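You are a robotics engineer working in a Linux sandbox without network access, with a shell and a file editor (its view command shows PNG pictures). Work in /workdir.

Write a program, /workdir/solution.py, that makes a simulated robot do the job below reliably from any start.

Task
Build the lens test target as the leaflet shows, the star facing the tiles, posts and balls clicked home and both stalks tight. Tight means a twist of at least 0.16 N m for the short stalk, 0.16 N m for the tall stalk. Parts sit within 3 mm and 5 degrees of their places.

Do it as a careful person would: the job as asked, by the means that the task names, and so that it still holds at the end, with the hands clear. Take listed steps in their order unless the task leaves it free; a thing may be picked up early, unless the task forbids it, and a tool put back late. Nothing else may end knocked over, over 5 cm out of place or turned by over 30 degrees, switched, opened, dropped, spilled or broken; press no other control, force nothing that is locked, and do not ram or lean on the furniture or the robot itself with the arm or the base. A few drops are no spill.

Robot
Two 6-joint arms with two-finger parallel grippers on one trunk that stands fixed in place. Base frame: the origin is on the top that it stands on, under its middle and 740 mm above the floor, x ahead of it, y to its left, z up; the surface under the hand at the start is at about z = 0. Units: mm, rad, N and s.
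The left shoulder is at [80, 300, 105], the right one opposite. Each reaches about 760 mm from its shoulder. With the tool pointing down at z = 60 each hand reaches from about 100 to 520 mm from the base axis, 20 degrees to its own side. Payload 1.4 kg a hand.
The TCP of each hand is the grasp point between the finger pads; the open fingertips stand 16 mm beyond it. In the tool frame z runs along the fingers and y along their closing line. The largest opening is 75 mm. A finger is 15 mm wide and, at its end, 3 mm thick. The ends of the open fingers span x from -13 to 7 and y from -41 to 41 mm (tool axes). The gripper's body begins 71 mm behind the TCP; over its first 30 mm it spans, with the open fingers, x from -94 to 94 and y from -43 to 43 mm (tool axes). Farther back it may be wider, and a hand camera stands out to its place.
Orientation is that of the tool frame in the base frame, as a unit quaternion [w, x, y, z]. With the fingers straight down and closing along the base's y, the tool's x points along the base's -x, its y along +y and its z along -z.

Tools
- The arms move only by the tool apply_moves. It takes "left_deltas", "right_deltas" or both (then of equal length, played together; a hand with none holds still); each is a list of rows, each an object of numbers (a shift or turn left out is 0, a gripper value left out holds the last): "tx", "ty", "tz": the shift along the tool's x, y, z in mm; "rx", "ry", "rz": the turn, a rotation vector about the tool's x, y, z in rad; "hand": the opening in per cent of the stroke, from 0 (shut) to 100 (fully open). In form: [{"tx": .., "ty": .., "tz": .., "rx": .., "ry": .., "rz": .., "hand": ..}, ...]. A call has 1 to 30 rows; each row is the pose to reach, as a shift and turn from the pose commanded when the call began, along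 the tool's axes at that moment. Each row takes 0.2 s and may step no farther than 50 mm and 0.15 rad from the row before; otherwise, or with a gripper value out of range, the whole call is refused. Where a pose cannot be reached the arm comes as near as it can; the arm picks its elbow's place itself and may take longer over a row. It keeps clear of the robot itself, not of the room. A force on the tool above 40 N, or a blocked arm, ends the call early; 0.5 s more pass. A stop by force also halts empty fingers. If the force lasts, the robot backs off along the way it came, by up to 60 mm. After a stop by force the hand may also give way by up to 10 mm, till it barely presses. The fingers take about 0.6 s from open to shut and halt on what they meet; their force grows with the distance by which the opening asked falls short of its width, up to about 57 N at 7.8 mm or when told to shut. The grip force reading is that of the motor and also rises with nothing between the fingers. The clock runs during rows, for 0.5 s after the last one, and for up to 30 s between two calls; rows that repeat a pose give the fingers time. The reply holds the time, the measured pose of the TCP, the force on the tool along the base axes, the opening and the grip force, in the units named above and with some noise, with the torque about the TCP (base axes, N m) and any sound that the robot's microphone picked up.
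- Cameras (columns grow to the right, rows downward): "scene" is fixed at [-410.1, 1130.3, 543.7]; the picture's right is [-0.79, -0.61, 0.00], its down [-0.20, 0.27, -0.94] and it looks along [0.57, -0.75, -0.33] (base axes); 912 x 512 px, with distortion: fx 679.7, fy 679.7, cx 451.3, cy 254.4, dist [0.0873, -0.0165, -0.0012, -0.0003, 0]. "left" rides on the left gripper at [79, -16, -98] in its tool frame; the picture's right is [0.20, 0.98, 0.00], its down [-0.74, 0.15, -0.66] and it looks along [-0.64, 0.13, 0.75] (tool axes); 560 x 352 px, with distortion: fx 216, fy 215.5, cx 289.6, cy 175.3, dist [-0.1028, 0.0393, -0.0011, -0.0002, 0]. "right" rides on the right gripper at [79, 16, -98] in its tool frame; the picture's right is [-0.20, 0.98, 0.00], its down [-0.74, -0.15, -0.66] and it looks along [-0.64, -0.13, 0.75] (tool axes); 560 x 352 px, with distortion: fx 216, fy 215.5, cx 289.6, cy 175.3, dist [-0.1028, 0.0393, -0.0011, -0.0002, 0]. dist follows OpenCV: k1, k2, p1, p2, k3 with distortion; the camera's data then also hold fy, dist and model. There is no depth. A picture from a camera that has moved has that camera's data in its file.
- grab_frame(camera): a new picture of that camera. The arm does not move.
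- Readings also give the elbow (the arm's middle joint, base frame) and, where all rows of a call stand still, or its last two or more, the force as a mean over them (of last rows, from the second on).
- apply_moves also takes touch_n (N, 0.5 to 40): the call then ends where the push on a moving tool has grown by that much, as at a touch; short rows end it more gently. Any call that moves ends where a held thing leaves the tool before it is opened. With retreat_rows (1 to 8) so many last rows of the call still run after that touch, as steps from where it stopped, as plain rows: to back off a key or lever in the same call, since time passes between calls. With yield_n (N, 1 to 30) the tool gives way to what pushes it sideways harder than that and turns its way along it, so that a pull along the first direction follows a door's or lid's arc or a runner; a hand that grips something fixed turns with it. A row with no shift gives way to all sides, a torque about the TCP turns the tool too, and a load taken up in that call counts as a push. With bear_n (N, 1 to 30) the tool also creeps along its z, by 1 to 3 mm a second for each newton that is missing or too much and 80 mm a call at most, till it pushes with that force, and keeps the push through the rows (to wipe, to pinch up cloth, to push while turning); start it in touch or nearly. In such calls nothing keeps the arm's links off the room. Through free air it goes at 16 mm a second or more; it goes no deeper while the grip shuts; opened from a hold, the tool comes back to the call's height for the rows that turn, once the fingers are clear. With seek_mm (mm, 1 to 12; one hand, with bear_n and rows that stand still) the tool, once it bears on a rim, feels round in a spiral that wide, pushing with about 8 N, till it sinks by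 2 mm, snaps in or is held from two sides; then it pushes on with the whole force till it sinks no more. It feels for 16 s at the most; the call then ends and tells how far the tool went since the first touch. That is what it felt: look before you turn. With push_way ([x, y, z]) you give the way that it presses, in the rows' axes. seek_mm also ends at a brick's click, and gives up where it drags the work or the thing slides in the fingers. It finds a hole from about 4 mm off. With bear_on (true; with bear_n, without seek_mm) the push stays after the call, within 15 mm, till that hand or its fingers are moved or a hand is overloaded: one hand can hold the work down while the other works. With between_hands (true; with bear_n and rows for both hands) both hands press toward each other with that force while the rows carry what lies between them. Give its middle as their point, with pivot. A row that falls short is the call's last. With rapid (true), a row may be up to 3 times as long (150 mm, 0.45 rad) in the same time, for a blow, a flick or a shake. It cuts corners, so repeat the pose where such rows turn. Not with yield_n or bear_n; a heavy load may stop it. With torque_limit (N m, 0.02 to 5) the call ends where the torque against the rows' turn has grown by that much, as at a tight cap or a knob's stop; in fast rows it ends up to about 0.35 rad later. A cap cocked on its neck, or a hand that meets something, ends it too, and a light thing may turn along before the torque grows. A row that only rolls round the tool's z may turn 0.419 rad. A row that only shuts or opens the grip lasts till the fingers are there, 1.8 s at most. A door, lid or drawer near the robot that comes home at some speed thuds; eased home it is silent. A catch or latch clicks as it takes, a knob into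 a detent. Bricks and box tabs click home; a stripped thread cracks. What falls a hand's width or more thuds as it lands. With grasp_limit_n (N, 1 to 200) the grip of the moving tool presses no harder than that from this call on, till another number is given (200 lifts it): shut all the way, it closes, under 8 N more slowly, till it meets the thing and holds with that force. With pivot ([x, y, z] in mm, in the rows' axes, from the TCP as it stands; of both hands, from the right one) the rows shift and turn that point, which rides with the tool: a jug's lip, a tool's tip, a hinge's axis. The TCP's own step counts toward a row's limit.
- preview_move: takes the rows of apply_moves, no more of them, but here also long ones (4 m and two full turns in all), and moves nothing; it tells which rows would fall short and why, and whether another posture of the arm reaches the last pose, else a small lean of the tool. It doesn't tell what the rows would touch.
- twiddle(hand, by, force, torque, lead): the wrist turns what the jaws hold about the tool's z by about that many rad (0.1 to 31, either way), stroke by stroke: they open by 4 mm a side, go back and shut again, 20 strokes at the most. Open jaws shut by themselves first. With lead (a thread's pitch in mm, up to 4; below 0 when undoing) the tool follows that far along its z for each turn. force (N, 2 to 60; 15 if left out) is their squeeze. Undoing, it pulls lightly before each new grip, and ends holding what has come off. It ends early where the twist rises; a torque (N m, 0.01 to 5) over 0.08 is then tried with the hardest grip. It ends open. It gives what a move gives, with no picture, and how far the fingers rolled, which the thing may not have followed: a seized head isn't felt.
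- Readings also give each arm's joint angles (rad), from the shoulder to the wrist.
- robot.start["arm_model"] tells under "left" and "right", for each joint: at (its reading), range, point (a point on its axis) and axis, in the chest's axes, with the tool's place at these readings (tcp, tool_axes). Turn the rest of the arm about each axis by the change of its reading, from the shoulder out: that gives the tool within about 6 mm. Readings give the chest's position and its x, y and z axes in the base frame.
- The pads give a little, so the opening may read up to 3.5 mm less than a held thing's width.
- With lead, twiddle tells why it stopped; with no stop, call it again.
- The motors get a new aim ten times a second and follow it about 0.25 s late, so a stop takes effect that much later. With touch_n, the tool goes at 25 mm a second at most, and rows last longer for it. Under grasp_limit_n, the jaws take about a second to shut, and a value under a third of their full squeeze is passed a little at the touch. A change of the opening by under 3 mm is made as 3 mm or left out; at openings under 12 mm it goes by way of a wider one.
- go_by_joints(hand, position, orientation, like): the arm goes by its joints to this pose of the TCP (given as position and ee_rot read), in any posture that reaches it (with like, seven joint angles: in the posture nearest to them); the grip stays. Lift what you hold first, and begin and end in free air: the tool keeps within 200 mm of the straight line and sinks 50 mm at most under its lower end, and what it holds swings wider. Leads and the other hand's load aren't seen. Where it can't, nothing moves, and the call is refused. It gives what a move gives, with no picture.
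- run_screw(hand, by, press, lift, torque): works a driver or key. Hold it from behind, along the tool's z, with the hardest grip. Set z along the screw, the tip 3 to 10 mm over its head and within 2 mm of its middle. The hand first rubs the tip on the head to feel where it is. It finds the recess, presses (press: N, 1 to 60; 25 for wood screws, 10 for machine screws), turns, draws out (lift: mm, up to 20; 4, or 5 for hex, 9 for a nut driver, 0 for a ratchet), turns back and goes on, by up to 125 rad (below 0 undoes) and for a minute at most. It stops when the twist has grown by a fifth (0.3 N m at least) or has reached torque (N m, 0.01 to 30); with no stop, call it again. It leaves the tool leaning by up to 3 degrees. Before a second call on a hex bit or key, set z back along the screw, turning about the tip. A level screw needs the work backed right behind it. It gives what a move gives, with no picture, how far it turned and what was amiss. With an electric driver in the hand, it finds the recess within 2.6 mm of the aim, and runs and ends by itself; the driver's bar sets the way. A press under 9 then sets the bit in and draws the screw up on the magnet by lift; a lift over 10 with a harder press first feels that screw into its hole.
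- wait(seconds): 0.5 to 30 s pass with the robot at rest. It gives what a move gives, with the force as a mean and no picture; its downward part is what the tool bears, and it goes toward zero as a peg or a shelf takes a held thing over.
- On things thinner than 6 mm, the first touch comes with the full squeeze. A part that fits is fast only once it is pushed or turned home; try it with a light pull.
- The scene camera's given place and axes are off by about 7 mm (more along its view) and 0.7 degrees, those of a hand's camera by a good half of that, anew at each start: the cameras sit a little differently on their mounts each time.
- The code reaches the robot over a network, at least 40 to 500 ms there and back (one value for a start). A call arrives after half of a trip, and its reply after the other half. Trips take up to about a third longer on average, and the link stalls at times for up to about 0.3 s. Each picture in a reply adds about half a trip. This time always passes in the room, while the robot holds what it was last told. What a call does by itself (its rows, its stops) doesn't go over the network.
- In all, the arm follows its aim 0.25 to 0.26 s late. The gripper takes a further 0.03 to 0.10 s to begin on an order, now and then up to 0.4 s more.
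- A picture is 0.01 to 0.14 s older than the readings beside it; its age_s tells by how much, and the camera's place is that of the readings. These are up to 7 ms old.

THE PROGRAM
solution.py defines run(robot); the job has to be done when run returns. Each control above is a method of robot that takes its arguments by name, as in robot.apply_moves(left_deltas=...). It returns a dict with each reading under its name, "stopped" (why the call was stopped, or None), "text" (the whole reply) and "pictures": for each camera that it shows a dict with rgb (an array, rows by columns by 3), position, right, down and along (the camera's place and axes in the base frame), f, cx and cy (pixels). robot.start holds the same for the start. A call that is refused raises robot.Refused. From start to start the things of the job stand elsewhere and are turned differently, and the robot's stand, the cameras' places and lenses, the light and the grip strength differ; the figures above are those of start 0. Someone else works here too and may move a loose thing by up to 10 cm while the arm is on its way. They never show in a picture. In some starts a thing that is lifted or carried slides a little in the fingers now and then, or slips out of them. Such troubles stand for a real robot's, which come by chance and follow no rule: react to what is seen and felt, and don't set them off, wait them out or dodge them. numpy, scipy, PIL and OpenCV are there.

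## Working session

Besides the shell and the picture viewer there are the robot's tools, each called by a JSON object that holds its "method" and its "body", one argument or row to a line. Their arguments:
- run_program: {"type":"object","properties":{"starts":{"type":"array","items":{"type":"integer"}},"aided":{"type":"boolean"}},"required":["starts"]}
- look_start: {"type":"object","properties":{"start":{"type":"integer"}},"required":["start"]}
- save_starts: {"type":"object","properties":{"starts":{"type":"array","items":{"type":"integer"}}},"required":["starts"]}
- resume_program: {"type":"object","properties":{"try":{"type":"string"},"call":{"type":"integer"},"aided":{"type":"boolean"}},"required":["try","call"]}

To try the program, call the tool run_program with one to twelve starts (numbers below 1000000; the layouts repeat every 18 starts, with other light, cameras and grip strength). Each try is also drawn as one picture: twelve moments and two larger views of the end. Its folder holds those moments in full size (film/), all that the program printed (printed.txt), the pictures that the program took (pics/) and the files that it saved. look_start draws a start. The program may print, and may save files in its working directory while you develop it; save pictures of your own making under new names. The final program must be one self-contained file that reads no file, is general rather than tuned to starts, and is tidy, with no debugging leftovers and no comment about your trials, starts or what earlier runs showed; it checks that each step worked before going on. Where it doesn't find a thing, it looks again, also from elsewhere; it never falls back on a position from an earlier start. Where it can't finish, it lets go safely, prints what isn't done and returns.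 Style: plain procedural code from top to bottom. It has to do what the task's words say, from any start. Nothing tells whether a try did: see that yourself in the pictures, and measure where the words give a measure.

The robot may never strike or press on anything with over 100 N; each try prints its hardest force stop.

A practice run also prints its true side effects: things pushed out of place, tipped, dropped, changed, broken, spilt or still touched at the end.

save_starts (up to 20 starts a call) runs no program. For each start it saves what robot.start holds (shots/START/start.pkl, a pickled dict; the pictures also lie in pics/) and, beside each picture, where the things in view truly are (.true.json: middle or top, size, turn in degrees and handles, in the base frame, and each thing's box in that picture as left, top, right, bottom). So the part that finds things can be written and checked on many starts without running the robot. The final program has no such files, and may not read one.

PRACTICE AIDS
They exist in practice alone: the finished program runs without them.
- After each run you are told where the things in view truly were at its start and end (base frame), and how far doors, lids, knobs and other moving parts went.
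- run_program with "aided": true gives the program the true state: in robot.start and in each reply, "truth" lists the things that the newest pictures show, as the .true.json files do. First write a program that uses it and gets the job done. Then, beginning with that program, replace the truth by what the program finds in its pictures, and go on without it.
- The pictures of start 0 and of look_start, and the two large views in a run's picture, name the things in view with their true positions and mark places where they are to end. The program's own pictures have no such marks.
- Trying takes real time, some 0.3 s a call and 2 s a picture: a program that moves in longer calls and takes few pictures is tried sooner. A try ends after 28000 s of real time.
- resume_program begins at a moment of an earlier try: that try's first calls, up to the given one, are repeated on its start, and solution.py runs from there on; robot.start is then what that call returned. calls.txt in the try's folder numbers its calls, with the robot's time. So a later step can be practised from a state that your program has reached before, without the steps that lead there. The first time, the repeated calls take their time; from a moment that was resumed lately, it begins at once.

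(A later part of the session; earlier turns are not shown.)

{"method": "run_program", "body": {
  "starts": [2,3,8,9,10,11,12,13,14,15,16,17]
}}

```text
start 2: the program ran to its end; ended at 115 s after 52 calls; force stops 0; side effects: none; picture: runs/008_start2/film.png
truly, at the start (base frame, mm): target base middle [380.0, -270.0, 24.0], turned -90.0 degrees; white tile middle [331.0, -84.0, 17.0], turned -70.0 degrees; grey tile middle [225.0, 95.0, 17.0], turned -42.0 degrees; black tile middle [357.0, -12.0, 17.0], turned 107.0 degrees; teal tile middle [224.0, -78.0, 17.0], turned 163.0 degrees; purple tile middle [499.0, -56.0, 17.0], turned -105.0 degrees; yellow tile middle [243.0, 42.0, 17.0], turned 25.0 degrees; red tile middle [231.0, -133.0, 17.0], turned 154.0 degrees; green tile middle [443.0, 139.0, 17.0], turned -62.0 degrees; blue tile middle [407.0, 1.0, 17.0], turned 140.0 degrees; star chart middle [482.0, -540.0, 59.0], turned -90.0 degrees; orange rail middle [184.0, -280.0, 13.0], turned 115.0 degrees; focus ramp middle [339.0, -650.0, 42.0], turned -178.0 degrees; grooved post middle [420.0, -470.0, 74.0], turned -90.0 degrees; grooved post middle [420.0, -535.0, 74.0], turned -90.0 degrees; short stalk middle [345.0, -470.0, 35.0], turned -90.0 degrees
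truly, at the end (base frame, mm): target base middle [380.0, -270.0, 24.0], turned -90.0 degrees; white tile middle [331.0, -84.0, 17.0], turned -70.0 degrees; grey tile middle [225.0, 95.0, 17.0], turned -42.0 degrees; black tile middle [357.0, -12.0, 17.0], turned 107.0 degrees; purple tile middle [499.0, -56.0, 17.0], turned -105.0 degrees; green tile middle [443.0, 139.0, 17.0], turned -62.0 degrees; blue tile middle [407.0, 1.0, 17.0], turned 140.0 degrees; star chart middle [482.0, -540.0, 59.0], turned -90.0 degrees; orange rail middle [184.0, -280.0, 13.0], turned 115.0 degrees; focus ramp middle [339.0, -650.0, 42.0], turned -178.0 degrees; grooved post middle [420.0, -470.0, 74.0], turned -90.0 degrees; grooved post middle [420.0, -535.0, 74.0], turned -90.0 degrees; short stalk middle [345.0, -470.0, 35.0], turned -90.0 degrees; mirror ball middle [52.0, -485.0, 17.0], turned 171.0 degrees; tall stalk middle [345.0, -545.0, 53.0], turned -90.0 degrees; grey ball middle [281.0, -485.0, 25.0], turned 138.0 degrees

start 3: the program ran to its end; ended at 105 s after 53 calls; force stops 0; side effects: none; picture: runs/008_start3/film.png
truly, at the start (base frame, mm): target base middle [380.0, 130.0, 24.0], turned -90.0 degrees; white tile middle [494.0, 440.0, 17.0], turned 69.0 degrees; grey tile middle [240.0, 445.0, 17.0], turned -98.0 degrees; black tile middle [403.0, 453.0, 17.0], turned 167.0 degrees; teal tile middle [481.0, 514.0, 17.0], turned -101.0 degrees; purple tile middle [378.0, 337.0, 17.0], turned 79.0 degrees; yellow tile middle [127.0, 403.0, 9.0], turned -90.0 degrees; red tile middle [329.0, 335.0, 17.0], turned 101.0 degrees; green tile middle [274.0, 337.0, 17.0], turned 164.0 degrees; blue tile middle [414.0, 514.0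, 17.0], turned -116.0 degrees; star chart middle [482.0, -140.0, 59.0], turned -90.0 degrees; orange rail middle [179.0, 152.0, 12.0], turned -60.0 degrees; focus ramp middle [350.0, -277.0, 42.0], turned 69.0 degrees; grooved post middle [420.0, -70.0, 74.0], turned -90.0 degrees; grooved post middle [420.0, -135.0, 74.0], turned -90.0 degrees; short stalk middle [345.0, -70.0, 35.0], turned -90.0 degrees
truly, at the end (base frame, mm): target base middle [380.0, 130.0, 24.0], turned -90.0 degrees; white tile middle [494.0, 440.0, 17.0], turned 69.0 degrees; grey tile middle [240.0, 445.0, 17.0], turned -98.0 degrees; black tile middle [403.0, 453.0, 17.0], turned 167.0 degrees; teal tile middle [481.0, 514.0, 17.0], turned -101.0 degrees; purple tile middle [378.0, 337.0, 17.0], turned 79.0 degrees; yellow tile middle [127.0, 403.0, 9.0], turned -90.0 degrees; red tile middle [329.0, 335.0, 17.0], turned 101.0 degrees; green tile middle [274.0, 337.0, 17.0], turned 164.0 degrees; blue tile middle [414.0, 514.0, 17.0], turned -116.0 degrees; star chart middle [482.0, -140.0, 59.0], turned -90.0 degrees; orange rail middle [179.0, 152.0, 12.0], turned -60.0 degrees; focus ramp middle [350.0, -277.0, 42.0], turned 69.0 degrees; grooved post middle [420.0, -70.0, 74.0], turned -90.0 degrees; grooved post middle [420.0, -135.0, 74.0], turned -90.0 degrees; short stalk middle [345.0, -70.0, 35.0], turned -90.0 degrees

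start 8: the program ran to its end; ended at 108 s after 53 calls; force stops 0; side effects: none; picture: runs/008_start8/film.png
truly, at the start (base frame, mm): target base middle [330.0, -20.0, 24.0], turned -90.0 degrees; white tile middle [373.0, 383.0, 17.0], turned -55.0 degrees; grey tile middle [175.0, 256.0, 17.0], turned -117.0 degrees; black tile middle [474.0, 227.0, 14.0], turned -62.0 degrees; teal tile middle [381.0, 323.0, 17.0], turned -163.0 degrees; purple tile middle [393.0, 178.0, 17.0], turned 19.0 degrees; yellow tile middle [133.0, 304.0, 13.0], turned 98.0 degrees; red tile middle [286.0, 196.0, 17.0], turned 133.0 degrees; green tile middle [310.0, 377.0, 17.0], turned -118.0 degrees; blue tile middle [218.0, 165.0, 17.0], turned 122.0 degrees; star chart middle [432.0, -290.0, 59.0], turned -90.0 degrees; orange rail middle [132.0, -5.0, 13.0], turned 51.0 degrees; focus ramp middle [288.0, -420.0, 42.0], turned -143.0 degrees; grooved post middle [370.0, -220.0, 74.0], turned -90.0 degrees; grooved post middle [370.0, -285.0, 74.0], turned -90.0 degrees; short stalk middle [295.0, -220.0, 35.0], turned -90.0 degrees
truly, at the end (base frame, mm): target base middle [330.0, -20.0, 24.0], turned -90.0 degrees; white tile middle [373.0, 383.0, 17.0], turned -55.0 degrees; grey tile middle [175.0, 256.0, 17.0], turned -117.0 degrees; black tile middle [474.0, 227.0, 14.0], turned -62.0 degrees; teal tile middle [381.0, 323.0, 17.0], turned -163.0 degrees; purple tile middle [393.0, 178.0, 17.0], turned 19.0 degrees; yellow tile middle [133.0, 304.0, 13.0], turned 98.0 degrees; red tile middle [286.0, 196.0, 17.0], turned 133.0 degrees; green tile middle [310.0, 377.0, 17.0], turned -118.0 degrees; blue tile middle [218.0, 165.0,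 17.0], turned 122.0 degrees; star chart middle [432.0, -290.0, 59.0], turned -90.0 degrees; orange rail middle [132.0, -5.0, 13.0], turned 51.0 degrees; focus ramp middle [288.0, -420.0, 42.0], turned -143.0 degrees; grooved post middle [370.0, -220.0, 74.0], turned -90.0 degrees; grooved post middle [370.0, -285.0, 74.0], turned -90.0 degrees; short stalk middle [295.0, -220.0, 35.0], turned -90.0 degrees

start 9: the program ran to its end; ended at 115 s after 52 calls; force stops 0; side effects: none; picture: runs/008_start9/film.png
truly, at the start (base frame, mm): target base middle [380.0, 30.0, 24.0], turned -90.0 degrees; white tile middle [422.0, 401.0, 17.0], turned 79.0 degrees; grey tile middle [263.0, 281.0, 17.0], turned -18.0 degrees; black tile middle [244.0, 186.0, 17.0], turned -158.0 degrees; teal tile middle [275.0, 235.0, 17.0], turned -86.0 degrees; purple tile middle [469.0, 240.0, 17.0], turned -108.0 degrees; yellow tile middle [185.0, 328.0, 14.0], turned -136.0 degrees; red tile middle [381.0, 355.0, 17.0], turned -180.0 degrees; green tile middle [383.0, 462.0, 14.0], turned 167.0 degrees; blue tile middle [352.0, 256.0, 17.0], turned -82.0 degrees; star chart middle [482.0, -240.0, 59.0], turned -90.0 degrees; orange rail middle [124.0, 64.0, 6.0], turned 91.0 degrees; focus ramp middle [321.0, -333.0, 42.0], turned -163.0 degrees; grooved post middle [420.0, -170.0, 74.0], turned -90.0 degrees; grooved post middle [420.0, -235.0, 74.0], turned -90.0 degrees; short stalk middle [345.0, -170.0, 35.0], turned -90.0 degrees
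truly, at the end (base frame, mm): target base middle [380.0, 30.0, 24.0], turned -90.0 degrees; white tile middle [422.0, 401.0, 17.0], turned 79.0 degrees; grey tile middle [263.0, 281.0, 17.0], turned -18.0 degrees; black tile middle [244.0, 186.0, 17.0], turned -158.0 degrees; purple tile middle [469.0, 240.0, 17.0], turned -108.0 degrees; yellow tile middle [185.0, 328.0, 14.0], turned -136.0 degrees; green tile middle [383.0, 462.0, 14.0], turned 167.0 degrees; star chart middle [482.0, -240.0, 59.0], turned -90.0 degrees; orange rail middle [124.0, 64.0, 6.0], turned 91.0 degrees; focus ramp middle [321.0, -333.0, 42.0], turned -163.0 degrees; grooved post middle [420.0, -170.0, 74.0], turned -90.0 degrees; grooved post middle [420.0, -235.0, 74.0], turned -90.0 degrees; short stalk middle [345.0, -170.0, 35.0], turned -90.0 degrees; mirror ball middle [236.0, -244.0, 25.0], turned -122.0 degrees; tall stalk middle [345.0, -245.0, 53.0], turned -90.0 degrees; grey ball middle [203.0, -171.0, 25.0], turned 33.0 degrees

start 10: the program ran to its end; ended at 122 s after 52 calls; force stops 0; side effects: none; picture: runs/008_start10/film.png
truly, at the start (base frame, mm): target base middle [380.0, -70.0, 24.0], turned -90.0 degrees; grey tile middle [242.0, 269.0, 17.0], turned -178.0 degrees; black tile middle [223.0, 109.0, 17.0], turned 76.0 degrees; teal tile middle [401.0, 231.0, 17.0], turned -154.0 degrees; purple tile middle [462.0, 139.0, 17.0], turned -72.0 degrees; red tile middle [347.0, 298.0, 17.0], turned 28.0 degrees; green tile middle [468.0, 327.0, 17.0], turned 111.0 degrees; blue tile middle [400.0, 304.0, 17.0], turned -55.0 degrees; star chart middle [482.0, -340.0, 59.0], turned -90.0 degrees; orange rail middle [165.0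, -56.0, 11.0], turned -116.0 degrees; focus ramp middle [348.0, -408.0, 42.0], turned 75.0 degrees; grooved post middle [420.0, -270.0, 74.0], turned -90.0 degrees; grooved post middle [420.0, -335.0, 74.0], turned -90.0 degrees; short stalk middle [332.0, -254.0, 18.0], turned -51.0 degrees; mirror ball middle [168.0, -380.0, 17.0], turned 83.0 degrees; tall stalk middle [345.0, -345.0, 53.0], turned -90.0 degrees
truly, at the end (base frame, mm): target base middle [380.0, -70.0, 24.0], turned -90.0 degrees; white tile middle [331.0, 130.0, 17.0], turned -67.0 degrees; grey tile middle [242.0, 269.0, 17.0], turned -178.0 degrees; teal tile middle [401.0, 231.0, 17.0], turned -154.0 degrees; purple tile middle [462.0, 139.0, 17.0], turned -72.0 degrees; red tile middle [347.0, 298.0, 17.0], turned 28.0 degrees; green tile middle [468.0, 327.0, 17.0], turned 111.0 degrees; orange rail middle [165.0, -56.0, 11.0], turned -116.0 degrees; focus ramp middle [348.0, -408.0, 42.0], turned 75.0 degrees; mirror ball middle [168.0, -380.0, 17.0], turned 83.0 degrees; tall stalk middle [345.0, -345.0, 53.0], turned -90.0 degrees; grey ball middle [250.0, -396.0, 25.0], turned 85.0 degrees; orange t-shirt middle [334.0, 604.0, 35.0], its own corners (two of the hem, then the upper outer ends) [[394.0, 628.0, 1.0], [343.0, 581.0, 1.0], [228.0, 615.0, 1.0], [310.0, 643.0, 1.0]], the middle of its top edge [318.0, 625.0, 77.0], 17% lying open; lens cloth middle [287.0, -726.0, 16.0], its own corners [[259.0, -652.0, 1.0], [267.0, -733.0, 1.0], [351.0, -842.0, 1.0], [229.0, -752.0, 1.0]], 24% lying open

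start 11: the program ran to its end; ended at 105 s after 52 calls; force stops 0; side effects: none; picture: runs/008_start11/film.png
truly, at the start (base frame, mm): target base middle [380.0, 130.0, 24.0], turned -90.0 degrees; white tile middle [442.0, 462.0, 17.0], turned 87.0 degrees; grey tile middle [265.0, 516.0, 17.0], turned -72.0 degrees; black tile middle [465.0, 537.0, 17.0], turned -89.0 degrees; teal tile middle [364.0, 428.0, 17.0], turned 29.0 degrees; purple tile middle [413.0, 325.0, 17.0], turned -72.0 degrees; yellow tile middle [206.0, 516.0, 17.0], turned 22.0 degrees; red tile middle [357.0, 539.0, 17.0], turned -153.0 degrees; green tile middle [507.0, 390.0, 17.0], turned -65.0 degrees; blue tile middle [187.0, 261.0, 14.0], turned 90.0 degrees; star chart middle [482.0, -140.0, 59.0], turned -90.0 degrees; orange rail middle [106.0, 78.0, 6.0], turned -83.0 degrees; focus ramp middle [310.0, -228.0, 42.0], turned -89.0 degrees; grooved post middle [420.0, -70.0, 74.0], turned -90.0 degrees; grooved post middle [420.0, -135.0, 74.0], turned -90.0 degrees; short stalk middle [334.0, -111.0, 18.0], turned -113.0 degrees
truly, at the end (base frame, mm): target base middle [380.0, 130.0, 24.0], turned -90.0 degrees; white tile middle [442.0, 462.0, 17.0], turned 87.0 degrees; grey tile middle [265.0, 516.0, 17.0], turned -72.0 degrees; black tile middle [465.0, 537.0, 17.0], turned -89.0 degrees; teal tile middle [364.0, 428.0, 17.0], turned 29.0 degrees; purple tile middle [413.0, 325.0, 17.0], turned -72.0 degrees; yellow tile middle [206.0, 516.0, 17.0], turned 22.0 degrees; red tile middle [357.0, 539.0, 17.0], turned -153.0 degrees; green tile middle [507.0, 390.0, 17.0], turned -65.0 degrees; blue tile middle [187.0, 261.0, 14.0],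 turned 90.0 degrees; star chart middle [482.0, -140.0, 59.0], turned -90.0 degrees; focus ramp middle [310.0, -228.0, 42.0], turned -89.0 degrees; short stalk middle [334.0, -111.0, 18.0], turned -113.0 degrees; mirror ball middle [303.0, -282.0, 25.0], turned -56.0 degrees; tall stalk middle [345.0, -145.0, 53.0], turned -90.0 degrees; grey ball middle [235.0, -101.0, 25.0], turned 51.0 degrees

start 12: the program ran to its end; ended at 118 s after 52 calls; force stops 0; side effects: none; picture: runs/008_start12/film.png
truly, at the start (base frame, mm): target base middle [380.0, 30.0, 24.0], turned -90.0 degrees; white tile middle [483.0, 391.0, 17.0], turned 176.0 degrees; grey tile middle [285.0, 307.0, 17.0], turned -24.0 degrees; black tile middle [426.0, 442.0, 17.0], turned -124.0 degrees; teal tile middle [440.0, 293.0, 17.0], turned 110.0 degrees; purple tile middle [471.0, 240.0, 17.0], turned -116.0 degrees; yellow tile middle [219.0, 268.0, 17.0], turned -85.0 degrees; red tile middle [425.0, 370.0, 17.0], turned -111.0 degrees; blue tile middle [357.0, 426.0, 17.0], turned -171.0 degrees; star chart middle [482.0, -240.0, 59.0], turned -90.0 degrees; orange rail middle [196.0, -23.0, 14.0], turned 79.0 degrees; focus ramp middle [381.0, -392.0, 42.0], turned -152.0 degrees; grooved post middle [420.0, -170.0, 74.0], turned -90.0 degrees; grooved post middle [420.0, -235.0, 74.0], turned -90.0 degrees; short stalk middle [331.0, -293.0, 18.0], turned -74.0 degrees; mirror ball middle [258.0, -362.0, 25.0], turned 130.0 degrees
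truly, at the end (base frame, mm): target base middle [380.0, 30.0, 24.0], turned -90.0 degrees; white tile middle [483.0, 391.0, 17.0], turned 176.0 degrees; grey tile middle [285.0, 307.0, 17.0], turned -24.0 degrees; black tile middle [426.0, 442.0, 17.0], turned -124.0 degrees; purple tile middle [471.0, 240.0, 17.0], turned -116.0 degrees; yellow tile middle [219.0, 268.0, 17.0], turned -85.0 degrees; red tile middle [425.0, 370.0, 17.0], turned -111.0 degrees; blue tile middle [357.0, 426.0, 17.0], turned -171.0 degrees; star chart middle [482.0, -240.0, 59.0], turned -90.0 degrees; orange rail middle [196.0, -23.0, 14.0], turned 79.0 degrees; focus ramp middle [381.0, -392.0, 42.0], turned -152.0 degrees; grooved post middle [420.0, -170.0, 74.0], turned -90.0 degrees; grooved post middle [420.0, -235.0, 74.0], turned -90.0 degrees; mirror ball middle [258.0, -362.0, 25.0], turned 130.0 degrees; grey ball middle [148.0, -257.0, 17.0], turned 56.0 degrees; lens cloth middle [287.0, -626.0, 16.0], its own corners [[259.0, -552.0, 1.0], [267.0, -633.0, 1.0], [351.0, -742.0, 1.0], [229.0, -652.0, 1.0]], 24% lying open

start 13: the program ran to its end; ended at 112 s after 52 calls; force stops 0; side effects: none; picture: runs/008_start13/film.png
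truly, at the start (base frame, mm): target base middle [373.0, 16.0, 24.0], turned -90.0 degrees; white tile middle [460.0, 386.0, 17.0], turned 23.0 degrees; grey tile middle [224.0, 314.0, 17.0], turned 49.0 degrees; black tile middle [357.0, 403.0, 17.0], turned -135.0 degrees; teal tile middle [235.0, 225.0, 17.0], turned -58.0 degrees; purple tile middle [388.0, 215.0, 17.0], turned 171.0 degrees; yellow tile middle [245.0, 403.0, 17.0], turned -62.0 degrees; red tile middle [438.0, 447.0, 13.0], turned 0.0 degrees; green tile middle [472.0, 282.0, 17.0], turned 20.0 degrees; blue tile middle [493.0, 328.0, 17.0], turned 6.0 degrees; star chart middle [476.0, -254.0, 59.0], turned -90.0 degrees; orange rail middle [187.0, -23.0, 14.0], turned -72.0 degrees; focus ramp middle [343.0, -345.0, 42.0], turned 32.0 degrees; grooved post middle [413.0, -184.0, 74.0], turned -90.0 degrees; grooved post middle [414.0, -249.0, 74.0], turned -90.0 degrees; short stalk middle [314.0, -193.0, 18.0], turned -57.0 degrees
truly, at the end (base frame, mm): target base middle [373.0, 16.0, 24.0], turned -90.0 degrees; white tile middle [460.0, 386.0, 17.0], turned 23.0 degrees; grey tile middle [224.0, 314.0, 17.0], turned 49.0 degrees; black tile middle [357.0, 403.0, 17.0], turned -135.0 degrees; teal tile middle [235.0, 225.0, 17.0], turned -58.0 degrees; purple tile middle [388.0, 215.0, 17.0], turned 171.0 degrees; yellow tile middle [245.0, 403.0, 17.0], turned -62.0 degrees; red tile middle [438.0, 447.0, 13.0], turned 0.0 degrees; green tile middle [472.0, 282.0, 17.0], turned 20.0 degrees; blue tile middle [493.0, 328.0, 17.0], turned 6.0 degrees; star chart middle [476.0, -254.0, 59.0], turned -90.0 degrees; orange rail middle [187.0, -23.0, 14.0], turned -72.0 degrees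; focus ramp middle [343.0, -345.0, 42.0], turned 32.0 degrees; grooved post middle [413.0, -184.0, 74.0], turned -90.0 degrees; grooved post middle [414.0, -249.0, 74.0], turned -90.0 degrees; short stalk middle [314.0, -193.0, 18.0], turned -57.0 degrees

start 14: the program ran to its end; ended at 119 s after 52 calls; force stops 0; side effects: none; picture: runs/008_start14/film.png
truly, at the start (base frame, mm): target base middle [380.0, 30.0, 24.0], turned -90.0 degrees; white tile middle [527.0, 349.0, 14.0], turned -166.0 degrees; grey tile middle [287.0, 307.0, 17.0], turned -137.0 degrees; black tile middle [359.0, 233.0, 17.0], turned -103.0 degrees; teal tile middle [199.0, 199.0, 17.0], turned 32.0 degrees; purple tile middle [425.0, 222.0, 17.0], turned 171.0 degrees; yellow tile middle [190.0, 424.0, 16.0], turned -44.0 degrees; red tile middle [475.0, 306.0, 17.0], turned 103.0 degrees; green tile middle [395.0, 283.0, 17.0], turned -165.0 degrees; blue tile middle [399.0, 464.0, 13.0], turned -171.0 degrees; star chart middle [482.0, -240.0, 59.0], turned -90.0 degrees; orange rail middle [151.0, 17.0, 11.0], turned -62.0 degrees; focus ramp middle [342.0, -369.0, 42.0], turned 67.0 degrees; grooved post middle [420.0, -170.0, 74.0], turned -90.0 degrees; grooved post middle [420.0, -235.0, 74.0], turned -90.0 degrees; short stalk middle [345.0, -170.0, 35.0], turned -90.0 degrees
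truly, at the end (base frame, mm): target base middle [380.0, 30.0, 24.0], turned -90.0 degrees; white tile middle [527.0, 349.0, 14.0], turned -166.0 degrees; grey tile middle [287.0, 307.0, 17.0], turned -137.0 degrees; black tile middle [359.0, 233.0, 17.0], turned -103.0 degrees; teal tile middle [199.0, 199.0, 17.0], turned 32.0 degrees; purple tile middle [425.0, 222.0, 17.0], turned 171.0 degrees; yellow tile middle [190.0, 424.0, 16.0], turned -44.0 degrees; red tile middle [475.0, 306.0, 17.0], turned 103.0 degrees; green tile middle [395.0, 283.0, 17.0], turned -165.0 degrees; blue tile middle [399.0, 464.0, 13.0], turned -171.0 degrees; star chart middle [482.0, -240.0, 59.0], turned -90.0 degrees; orange rail middle [151.0, 17.0, 11.0], turned -62.0 degrees; focus ramp middle [342.0, -369.0, 42.0], turned 67.0 degrees; grooved post middle [420.0, -170.0, 74.0], turned -90.0 degrees; grooved post middle [420.0, -235.0, 74.0], turned -90.0 degrees; short stalk middle [345.0, -170.0, 35.0], turned -90.0 degrees

start 15: the program ran to its end; ended at 111 s after 52 calls; force stops 0; side effects: none; picture: runs/008_start15/film.png
truly, at the start (base frame, mm): target base middle [380.0, 80.0, 24.0], turned -90.0 degrees; white tile middle [461.0, 505.0, 15.0], turned -39.0 degrees; grey tile middle [241.0, 461.0, 17.0], turned 171.0 degrees; black tile middle [374.0, 265.0, 17.0], turned 31.0 degrees; teal tile middle [410.0, 343.0, 17.0], turned 53.0 degrees; purple tile middle [445.0, 268.0, 17.0], turned -112.0 degrees; yellow tile middle [191.0, 339.0, 16.0], turned -35.0 degrees; red tile middle [282.0, 266.0, 17.0], turned 145.0 degrees; green tile middle [512.0, 330.0, 17.0], turned -49.0 degrees; blue tile middle [481.0, 428.0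, 17.0], turned 118.0 degrees; star chart middle [482.0, -190.0, 59.0], turned -90.0 degrees; orange rail middle [162.0, 57.0, 6.0], turned 83.0 degrees; focus ramp middle [314.0, -349.0, 42.0], turned -20.0 degrees; grooved post middle [420.0, -120.0, 74.0], turned -90.0 degrees; grooved post middle [420.0, -185.0, 74.0], turned -90.0 degrees; short stalk middle [345.0, -120.0, 35.0], turned -90.0 degrees
truly, at the end (base frame, mm): target base middle [380.0, 80.0, 24.0], turned -90.0 degrees; white tile middle [461.0, 505.0, 15.0], turned -39.0 degrees; grey tile middle [241.0, 461.0, 17.0], turned 171.0 degrees; black tile middle [374.0, 265.0, 17.0], turned 31.0 degrees; teal tile middle [410.0, 343.0, 17.0], turned 53.0 degrees; purple tile middle [445.0, 268.0, 17.0], turned -112.0 degrees; yellow tile middle [191.0, 339.0, 16.0], turned -35.0 degrees; red tile middle [282.0, 266.0, 17.0], turned 145.0 degrees; green tile middle [512.0, 330.0, 17.0], turned -49.0 degrees; blue tile middle [481.0, 428.0, 17.0], turned 118.0 degrees; star chart middle [482.0, -190.0, 59.0], turned -90.0 degrees; orange rail middle [162.0, 57.0, 6.0], turned 83.0 degrees; focus ramp middle [314.0, -349.0, 42.0], turned -20.0 degrees; grooved post middle [420.0, -120.0, 74.0], turned -90.0 degrees; grooved post middle [420.0, -185.0, 74.0], turned -90.0 degrees; short stalk middle [345.0, -120.0, 35.0], turned -90.0 degrees

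start 16: the program ran to its end; ended at 110 s after 53 calls; force stops 0; side effects: none; picture: runs/008_start16/film.png
truly, at the start (base frame, mm): target base middle [380.0, -70.0, 24.0], turned -90.0 degrees; white tile middle [470.0, 156.0, 17.0], turned -89.0 degrees; grey tile middle [125.0, 182.0, 9.0], turned 172.0 degrees; black tile middle [397.0, 345.0, 17.0], turned 143.0 degrees; teal tile middle [307.0, 149.0, 17.0], turned -153.0 degrees; purple tile middle [377.0, 146.0, 17.0], turned 56.0 degrees; red tile middle [182.0, 116.0, 13.0], turned -76.0 degrees; green tile middle [526.0, 180.0, 14.0], turned -65.0 degrees; blue tile middle [496.0, 309.0, 17.0], turned -109.0 degrees; star chart middle [482.0, -340.0, 59.0], turned -90.0 degrees; orange rail middle [250.0, -79.0, 14.0], turned 86.0 degrees; focus ramp middle [336.0, -322.0, 42.0], turned -70.0 degrees; grooved post middle [420.0, -270.0, 74.0], turned -90.0 degrees; grooved post middle [420.0, -335.0, 74.0], turned -90.0 degrees; short stalk middle [413.0, -527.0, 10.0], turned 143.0 degrees; mirror ball middle [226.0, -211.0, 25.0], turned -5.0 degrees
truly, at the end (base frame, mm): target base middle [380.0, -70.0, 24.0], turned -90.0 degrees; white tile middle [470.0, 156.0, 17.0], turned -89.0 degrees; grey tile middle [125.0, 182.0, 9.0], turned 172.0 degrees; black tile middle [397.0, 345.0, 17.0], turned 143.0 degrees; teal tile middle [307.0, 149.0, 17.0], turned -153.0 degrees; purple tile middle [377.0, 146.0, 17.0], turned 56.0 degrees; yellow tile middle [257.0, 251.0, 17.0], turned -24.0 degrees; red tile middle [182.0, 116.0, 13.0], turned -76.0 degrees; green tile middle [526.0, 180.0, 14.0], turned -65.0 degrees; blue tile middle [496.0, 309.0, 17.0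], turned -109.0 degrees; star chart middle [482.0, -340.0, 59.0], turned -90.0 degrees; orange rail middle [250.0, -79.0, 14.0], turned 86.0 degrees; focus ramp middle [336.0, -322.0, 42.0], turned -70.0 degrees; grooved post middle [420.0, -335.0, 74.0], turned -90.0 degrees; short stalk middle [413.0, -527.0, 10.0], turned 143.0 degrees; mirror ball middle [226.0, -211.0, 25.0], turned -5.0 degrees

start 17: the program ran to its end; ended at 110 s after 52 calls; force stops 0; side effects: none; picture: runs/008_start17/film.png
truly, at the start (base frame, mm): target base middle [380.0, 80.0, 24.0], turned -90.0 degrees; white tile middle [494.0, 344.0, 17.0], turned 63.0 degrees; grey tile middle [239.0, 337.0, 17.0], turned -129.0 degrees; black tile middle [408.0, 375.0, 17.0], turned -140.0 degrees; teal tile middle [303.0, 266.0, 17.0], turned -169.0 degrees; purple tile middle [406.0, 280.0, 17.0], turned 10.0 degrees; yellow tile middle [306.0, 463.0, 17.0], turned -83.0 degrees; red tile middle [485.0, 436.0, 17.0], turned -166.0 degrees; green tile middle [456.0, 487.0, 17.0], turned -44.0 degrees; blue tile middle [401.0, 472.0, 17.0], turned -85.0 degrees; star chart middle [482.0, -190.0, 59.0], turned -90.0 degrees; orange rail middle [171.0, 145.0, 12.0], turned -129.0 degrees; focus ramp middle [341.0, -362.0, 40.0], turned 37.0 degrees; grooved post middle [420.0, -120.0, 74.0], turned -90.0 degrees; grooved post middle [420.0, -185.0, 74.0], turned -90.0 degrees; short stalk middle [323.0, -272.0, 18.0], turned -47.0 degrees
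truly, at the end (base frame, mm): target base middle [380.0, 80.0, 24.0], turned -90.0 degrees; white tile middle [494.0, 344.0, 17.0], turned 63.0 degrees; grey tile middle [239.0, 337.0, 17.0], turned -129.0 degrees; black tile middle [408.0, 375.0, 17.0], turned -140.0 degrees; teal tile middle [303.0, 266.0, 17.0], turned -169.0 degrees; purple tile middle [406.0, 280.0, 17.0], turned 10.0 degrees; yellow tile middle [306.0, 463.0, 17.0], turned -83.0 degrees; red tile middle [485.0, 436.0, 17.0], turned -166.0 degrees; green tile middle [456.0, 487.0, 17.0], turned -44.0 degrees; blue tile middle [401.0, 472.0, 17.0], turned -85.0 degrees; star chart middle [482.0, -190.0, 59.0], turned -90.0 degrees; orange rail middle [171.0, 145.0, 12.0], turned -129.0 degrees; focus ramp middle [341.0, -362.0, 40.0], turned 37.0 degrees; grooved post middle [420.0, -120.0, 74.0], turned -90.0 degrees; grooved post middle [420.0, -185.0, 74.0], turned -90.0 degrees; short stalk middle [323.0, -272.0, 18.0], turned -47.0 degrees
```

```bash
cd /workdir; ls; ls src dev; wc -l src/*; cat src/10_geometry.py src/20_solids.py
```

```text
dev
pics
runs
shots
solution.py
src
start0
survey.py
dev:
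__pycache__
ba.py
build.py
cal0.py
cal1.py
cal2.py
ex.py
fake.py
fing0.py
fing1.py
fing2.py
fix1.py
geo.py
intr0.py
kin0.py
matplotlibless.py
parts1.py
plate0.py
plate1.py
sol.py
surv0.py
t_survey.py
v0.py
viz.py

src:
10_geometry.py
20_solids.py
30_shapes.py
32_parts.py
40_vision.py
50_calibration.py
55_clearance.py
60_motion.py
70_survey.py
  205 src/10_geometry.py
  121 src/20_solids.py
   35 src/30_shapes.py
   37 src/32_parts.py
  119 src/40_vision.py
   30 src/50_calibration.py
   93 src/55_clearance.py
  104 src/60_motion.py
   64 src/70_survey.py
  808 total
"""Builds the lens test target: tiles, posts, star chart, rail, ramp, stalks and balls, in the leaflet's order.

Poses are 4x4 matrices, lengths are in mm and angles in rad. The hand cameras fit edge models of the
parts; the target base serves as the gauge against which the soft arms' readings are corrected.
"""
import functools
import itertools
from types import SimpleNamespace as Record

import cv2
import numpy as np
from scipy.spatial import ConvexHull
from scipy.spatial.transform import Rotation

DEG = np.pi / 180
EX, EY, EZ = np.eye(3)
SIDE = {"left": 1, "right": -1}
OTHER = {"left": "right", "right": "left"}


class Failed(Exception):
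    """A step did not work; the text says why."""


# ---------------------------------------------------------------- poses

def unit(v):
    return v / (np.linalg.norm(v, axis=-1, keepdims=True) + 1e-12)


def turn(rotvec):
    """Rotation matrices of rotation vectors."""
    rotvec = np.asarray(rotvec, float)
    return Rotation.from_rotvec(rotvec.reshape(-1, 3)).as_matrix().reshape(rotvec.shape[:-1] + (3, 3))


def pose(place=(0, 0, 0), rot=np.eye(3)):
    place = np.asarray(place, float)
    out = np.zeros(np.broadcast_shapes(place.shape[:-1], rot.shape[:-2]) + (4, 4))
    out[..., :3, :3], out[..., :3, 3], out[..., 3, 3] = rot, place, 1
    return out


def spin(axis, angle):
    """Poses turned about an axis through the origin."""
    return pose(rot=turn(np.multiply.outer(angle, axis)))


def inverse(at):
    rot = np.swapaxes(at[..., :3, :3], -1, -2)
    return pose(-(rot @ at[..., :3, 3:])[..., 0], rot)


def carry(at, points):
    """Points given in the frame of a pose, in the outer frame."""
    points = np.asarray(points, float)
    shift = at[..., :3, 3] if points.ndim == 1 else at[..., None, :3, 3]
    return points @ np.swapaxes(at[..., :3, :3], -1, -2) + shift


def nudge(at, step):
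    """A pose shifted by step[:3] and turned about its own origin by step[3:], both in outer axes."""
    step = np.asarray(step, float)
    return pose(at[..., :3, 3] + step[..., :3], turn(step[..., 3:]) @ at[..., :3, :3])


def gap(goal, at):
    """The step that nudges one pose onto another."""
    rot = goal[..., :3, :3] @ np.swapaxes(at[..., :3, :3], -1, -2)
    rotvec = Rotation.from_matrix(rot.reshape(-1, 3, 3)).as_rotvec().reshape(rot.shape[:-2] + (3,))
    return np.concatenate([goal[..., :3, 3] - at[..., :3, 3], rotvec], -1)


def shifted(at, shift):
    return pose(shift) @ at


def swing(start, end):
    """The smallest rotation that takes one direction to another."""
    axis = np.cross(unit(start), unit(end))
    angle = np.arctan2(np.linalg.norm(axis, axis=-1), (unit(start) * unit(end)).sum(-1))
    return turn(unit(axis) * angle[..., None])


def heading(at):
    return np.arctan2(at[1, 0], at[0, 0])


def tilt(at):
    return np.arccos(np.clip(at[..., 2, 2], -1, 1))


# ---------------------------------------------------------------- arm kinematics

JOINT_LOW = np.array([-2.58, -1.535, 0.035, -1.535, -1.535, -2.059])
JOINT_HIGH = np.array([2.58, 2.059, 3.054, 1.535, 1.535, 2.059])
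WRIST_TO_TCP = np.array([44.0, 0.0, 166.3])
DOWN = np.diag([-1.0, 1.0, -1.0])


def arm_foot(hand):
    return np.array([60.0, 300.0 * SIDE[hand], 0.0])


def arm_chain(hand, joints):
    """Tool pose, and a point and the axis of each joint."""
    yaw, pitch = joints[..., :1], np.cumsum(joints[..., 1:4], -1)[..., None]
    out, across = np.cos(yaw) * EX + np.sin(yaw) * EY, np.cos(yaw) * EY - np.sin(yaw) * EX
    along = np.sin(pitch) * out[..., None, :] + np.cos(pitch) * EZ
    above = np.sin(pitch) * EZ - np.cos(pitch) * out[..., None, :]
    foot = arm_foot(hand) + 105 * EZ + 0 * out
    shoulder = foot + 20 * out
    elbow = shoulder + 264 * along[..., 0, :]
    knuckle = elbow + 245 * along[..., 1, :] + 60 * above[..., 1, :]
    wrist = knuckle + 74 * along[..., 2, :]
    rot = np.stack([above[..., 2, :], across, -along[..., 2, :]], -1)
    rot = rot @ turn(joints[..., 4:5] * EX) @ turn(joints[..., 5:] * EZ) @ DOWN
    points = np.stack([foot, shoulder, elbow, knuckle, wrist, wrist], -2)
    axes = np.stack([EZ + 0 * out, across, across, across, above[..., 2, :], -rot[..., 2]], -2)
    return pose(wrist + rot @ WRIST_TO_TCP, rot), points, axes


def arm_solve(hand, tool):
    """Joints for tool poses, and how far they keep from their ends (below 0: out of reach)."""
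    wrist = carry(tool, -WRIST_TO_TCP) - arm_foot(hand) - 105 * EZ
    yaw = np.arctan2(wrist[..., 1], wrist[..., 0])
    rot = turn(-yaw[..., None] * EZ) @ tool[..., :3, :3] @ DOWN
    pitch = np.arctan2(rot[..., 0, 2], rot[..., 2, 2])
    out = np.hypot(wrist[..., 0], wrist[..., 1]) - 20 + 74 * np.sin(pitch)
    up = wrist[..., 2] + 74 * np.cos(pitch)
    fore = np.hypot(245, 60)
    stretch = (out ** 2 + up ** 2 - 264 ** 2 - fore ** 2) / (2 * 264 * fore)
    bend = np.arccos(np.clip(stretch, -1, 1))
    shoulder = np.arctan2(out, up) - np.arctan2(fore * np.sin(bend), 264 + fore * np.cos(bend))
    elbow = bend + np.arctan2(60, 245)
    joints = np.stack([yaw, shoulder, elbow, (pitch - shoulder - elbow) % (2 * np.pi) - np.pi,
                       np.arcsin(np.clip(-rot[..., 1, 2], -1, 1)), np.arctan2(rot[..., 1, 0], rot[..., 1, 1])], -1)
    margin = np.minimum(joints - JOINT_LOW, JOINT_HIGH - joints).min(-1)
    return joints, np.minimum(margin, np.minimum(0.4 * (bend - 0.3), 0.5 * (1.35 - np.abs(joints[..., 4]))))


def read_joints(hand, reply):
    angle, side = reply[hand + "_joint angles"], SIDE[hand]
    coarse = np.array([-side * angle[0], angle[1], angle[3], angle[4], side * (angle[5] - np.pi / 2), side * angle[6]])
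    tool = arm_chain(hand, coarse)[0]
    tool[:3, 3] = reply[hand + "_position"]
    fine = arm_solve(hand, tool)[0]
    return fine if np.abs(fine - coarse).max() < 0.01 else coarse


# The readings' errors: offset of the arm's foot (6), of the joints (6) and of the gripper (6),
# sag of each joint under its load (6) and play of the first joint (1).
FAULT_SPREAD = np.r_[8, 8, 8, [1.5 * DEG] * 3, [2 * DEG] * 6, 1.5, 1.5, 1.5, [0.5 * DEG] * 3,
                     np.array([0.01, 0.1, 0.15, 0.7, 0.7, 0.01]) * DEG, 0.15 * DEG]


def joint_loads(hand, joints):
    """Rough gravity torques on the joints in N m."""
    tool, points, axes = arm_chain(hand, joints)
    centres = np.concatenate([(points[..., 1:4, :] + points[..., 2:5, :]) / 2,
                              carry(tool, [[-44, 0, -160], [-30, 0, -90]])], -2)
    weights = np.triu(np.ones((6, 5)), -1) * np.array([1.5, 1.0, 0.45, 0.4, 0.7]) * 9.81e-3
    lever = weights @ centres - weights.sum(1)[:, None] * points
    return (np.cross(lever, -EZ) * axes).sum(-1)


def joint_faults(arm, joints, play):
    return arm.fault[6:12] + arm.fault[18:24] * joint_loads(arm.name, joints) + arm.fault[24] * play * np.eye(6)[0]


def mounts(arm):
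    """The corrections of the arm's foot (outer frame) and of its gripper (tool frame)."""
    foot = pose(arm_foot(arm.name))
    return nudge(foot, arm.fault[:6]) @ inverse(foot), nudge(np.eye(4), arm.fault[12:18])


def true_tool(arm, joints, play=0.0):
    """Where the tool truly is at these joint readings."""
    foot, gripper = mounts(arm)
    return foot @ arm_chain(arm.name, joints + joint_faults(arm, joints, play))[0] @ gripper


def joints_for(arm, tool, play=0.0):
    """The joint readings that truly give these tool poses, and their margin."""
    foot, gripper = mounts(arm)
    joints, margin = arm_solve(arm.name, inverse(foot) @ tool @ inverse(gripper))
    joints = joints - joint_faults(arm, joints, play)
    return joints, np.minimum(margin, np.minimum(joints - JOINT_LOW, JOINT_HIGH - joints).min(-1))


def fault_slopes(arm, joints, play, point):
    """How the true pose at a point on the hand changes with each of the faults."""
    tool, points, axes = arm_chain(arm.name, joints + joint_faults(arm, joints, play))

    def hinge(origin, axis):
        return np.hstack([np.cross(axis, point - origin), axis])

    def slide(axis):
        return np.hstack([axis, 0 * axis])

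    own, rows = tool[:3, :3].T, hinge(points, axes)
    return np.vstack([slide(np.eye(3)), hinge(arm_foot(arm.name), np.eye(3)), rows, slide(own), hinge(tool[:3, 3], own),
                      rows * joint_loads(arm.name, joints)[:, None], rows[:1] * play]).T


# ---------------------------------------------------------------- solids and their edges

def edge_points(start, end, first, second, sharp, spacing):
    """Rows of point, direction, the two faces' normals and sharpness along an edge."""
    length = np.linalg.norm(end - start)
    count = max(1, int(round(length / spacing)))
    inset = min(0.5, (1.0 + 0.5 * spacing) / length) if count > 1 else 0.5
    points = start + np.linspace(inset, 1 - inset, count)[:, None] * (end - start)
    return np.hstack([points, np.tile(np.r_[unit(np.cross(first, second)), first, second, sharp], (count, 1))])


def solid(corners, bevel=0.0, spacing=2.5, shade=0, colour=None):
    """A convex solid: the hull of the corners, grown by the bevel's radius.

    shade is 1 where the picture is known to be brighter beyond its outline, -1 where darker."""
    corners = np.asarray(corners, float)
    hull = ConvexHull(corners)
    planes, face = np.unique(hull.equations.round(5) + 0.0, axis=0, return_inverse=True)
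    edges = []
    for i, j in itertools.product(range(len(face)), range(3)):
        first, second = planes[face[i], :3], planes[face[hull.neighbors[i, j]], :3]
        if face[i] < face[hull.neighbors[i, j]] and first @ second < 0.99999:
            start, end = corners[np.delete(hull.simplices[i], j)]
            edges.append(edge_points(start, end, first, second, first @ second < 0.6, spacing))
    return Record(planes=planes - [0, 0, 0, bevel], edges=np.vstack(edges), bevel=bevel, shade=shade, colour=colour,
                  corners=corners, low=corners.min(0) - bevel, high=corners.max(0) + bevel, ball=False)


def block(x, y, z, bevel=0.0, **more):
    return solid(list(itertools.product(*[(low + bevel, high - bevel) for low, high in (x, y, z)])), bevel, **more)


def ring(radius, z, centre=(0, 0), count=32):
    angle = np.arange(count) * 2 * np.pi / count
    return np.c_[centre[0] + radius * np.cos(angle), centre[1] + radius * np.sin(angle), np.full(count, z)]


def drum(profile, centre=(0, 0), bevel=0.0, **more):
    """A turned solid about z from pairs of height and radius."""
    heights = np.clip([z for z, _ in profile], profile[0][0] + bevel, profile[-1][0] - bevel)
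    count = 32 if profile[0][1] > 5 else 16
    return solid(np.vstack([ring(radius - bevel, z, centre, count) for z, (_, radius) in zip(heights, profile)]), bevel, **more)


def globe(centre, radius, colour=None):
    return Record(planes=None, edges=np.zeros((0, 13)), bevel=radius, shade=0, colour=colour,
                  corners=centre[None], low=centre - radius, high=centre + radius, ball=True)


def rim(corners, depth, spacing=4.0):
    """The edge of a hollow in a top face; the corners run anticlockwise."""
    corners = np.asarray(corners, float)
    edges = [edge_points(a, b, EZ, unit(np.cross(EZ, b - a)), 1, spacing) for a, b in zip(corners, np.roll(corners, -1, 0))]
    return Record(edges=np.vstack(edges), bevel=0.0, shade=-1, depth=depth)


def oblong(x, y, z, length, width):
    return np.array([[x + i * length / 2, y + j * width / 2, z] for i, j in ((1, -1), (1, 1), (-1, 1), (-1, -1))])


def shape(solids, rims=(), round_z=False, silhouette=False):
    """A rigid thing made of solids. round_z: it looks the same however it is turned about its z.
    silhouette: only its outermost edges show."""
    pieces = list(solids) + list(rims)
    counts = [len(piece.edges) for piece in pieces]
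    edges = np.vstack([piece.edges for piece in pieces])
    low, high = np.min([s.low for s in solids], 0), np.max([s.high for s in solids], 0)
    return Record(solids=list(solids), point=edges[:, :3], way=edges[:, 3:6], first=edges[:, 6:9], second=edges[:, 9:12],
                  sharp=edges[:, 12] > 0, bevel=np.repeat([piece.bevel for piece in pieces], counts),
                  shade=np.repeat([piece.shade for piece in pieces], counts),
                  depth=np.repeat([getattr(piece, "depth", 0.0) for piece in pieces], counts),
                  low=low, high=high, centre=(low + high) / 2, radius=np.linalg.norm(high - low) / 2,
                  round_z=round_z, silhouette=silhouette)


def outline(form, eye, focal):
    """The edges of a shape that face an eye in its own frame: points, directions, shades, and which are its contour."""
    sight = eye - form.point
    distance = np.linalg.norm(sight, axis=1)
    sight = sight / distance[:, None]
    first, second = (form.first * sight).sum(1), (form.second * sight).sum(1)
    contour = (first > 0) != (second > 0)
    keep = contour | ((np.minimum(first, second) > 0.15) & form.sharp)
    wall = second * form.depth * focal / distance
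    keep = np.where(form.depth > 0, (first > 0.1) & ((wall < -0.4) | (wall > 1.8)), keep)
    way = (form.way * np.where(first > 0, 1, -1)[:, None])[keep]
    outward = np.where(contour[keep, None], unit(np.cross(way, sight[keep])), unit(form.first + form.second)[keep])
    shade = np.where(contour | (form.depth > 0), form.shade, 0)
    parts = [(form.point[keep] + form.bevel[keep, None] * outward, way, shade[keep], contour[keep])]
    for ball in form.solids:
        if ball.ball:
            sight = eye - ball.corners[0]
            sine = min(ball.bevel / np.linalg.norm(sight), 0.99)
            radial = ring(1, 0, count=56) @ swing(EZ, sight + 1e-6).T
            points = ball.corners[0] + ball.bevel * (radial * np.sqrt(1 - sine ** 2) + unit(sight) * sine)
            parts.append((points, np.cross(unit(sight), radial), np.zeros(56), np.ones(56, bool)))
    return [np.concatenate(column) for column in zip(*parts)]


def screened(form, eye, points, grow):
    """Which points a shape, grown by so much, hides from an eye; all in the shape's frame."""
    rays = points - eye
    lengths = (rays * rays).sum(1)

    def passes(centre, radius):
        nearest = eye + rays * np.clip(rays @ (centre - eye) / lengths, 0, 1)[:, None]
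        return ((nearest - centre) ** 2).sum(1) < radius ** 2

    hidden = np.zeros(len(points), bool)
    near = np.flatnonzero(passes(form.centre, form.radius + abs(grow)))
    for piece in form.solids if len(near) else ():
        if piece.ball:
            hidden |= passes(piece.corners[0], piece.bevel + grow)
            continue
        slope = rays[near] @ piece.planes[:, :3].T
        cut = (grow - piece.planes[:, 3] - piece.planes[:, :3] @ eye) / np.where(np.abs(slope) < 1e-9, 1e-9, slope)
        enter, leave = np.where(slope <= -1e-9, cut, 0).max(1), np.where(slope > -1e-9, cut, 1).min(1)
        hidden[near] |= np.maximum(enter, 0) < np.minimum(leave, 1)
    return hidden
```

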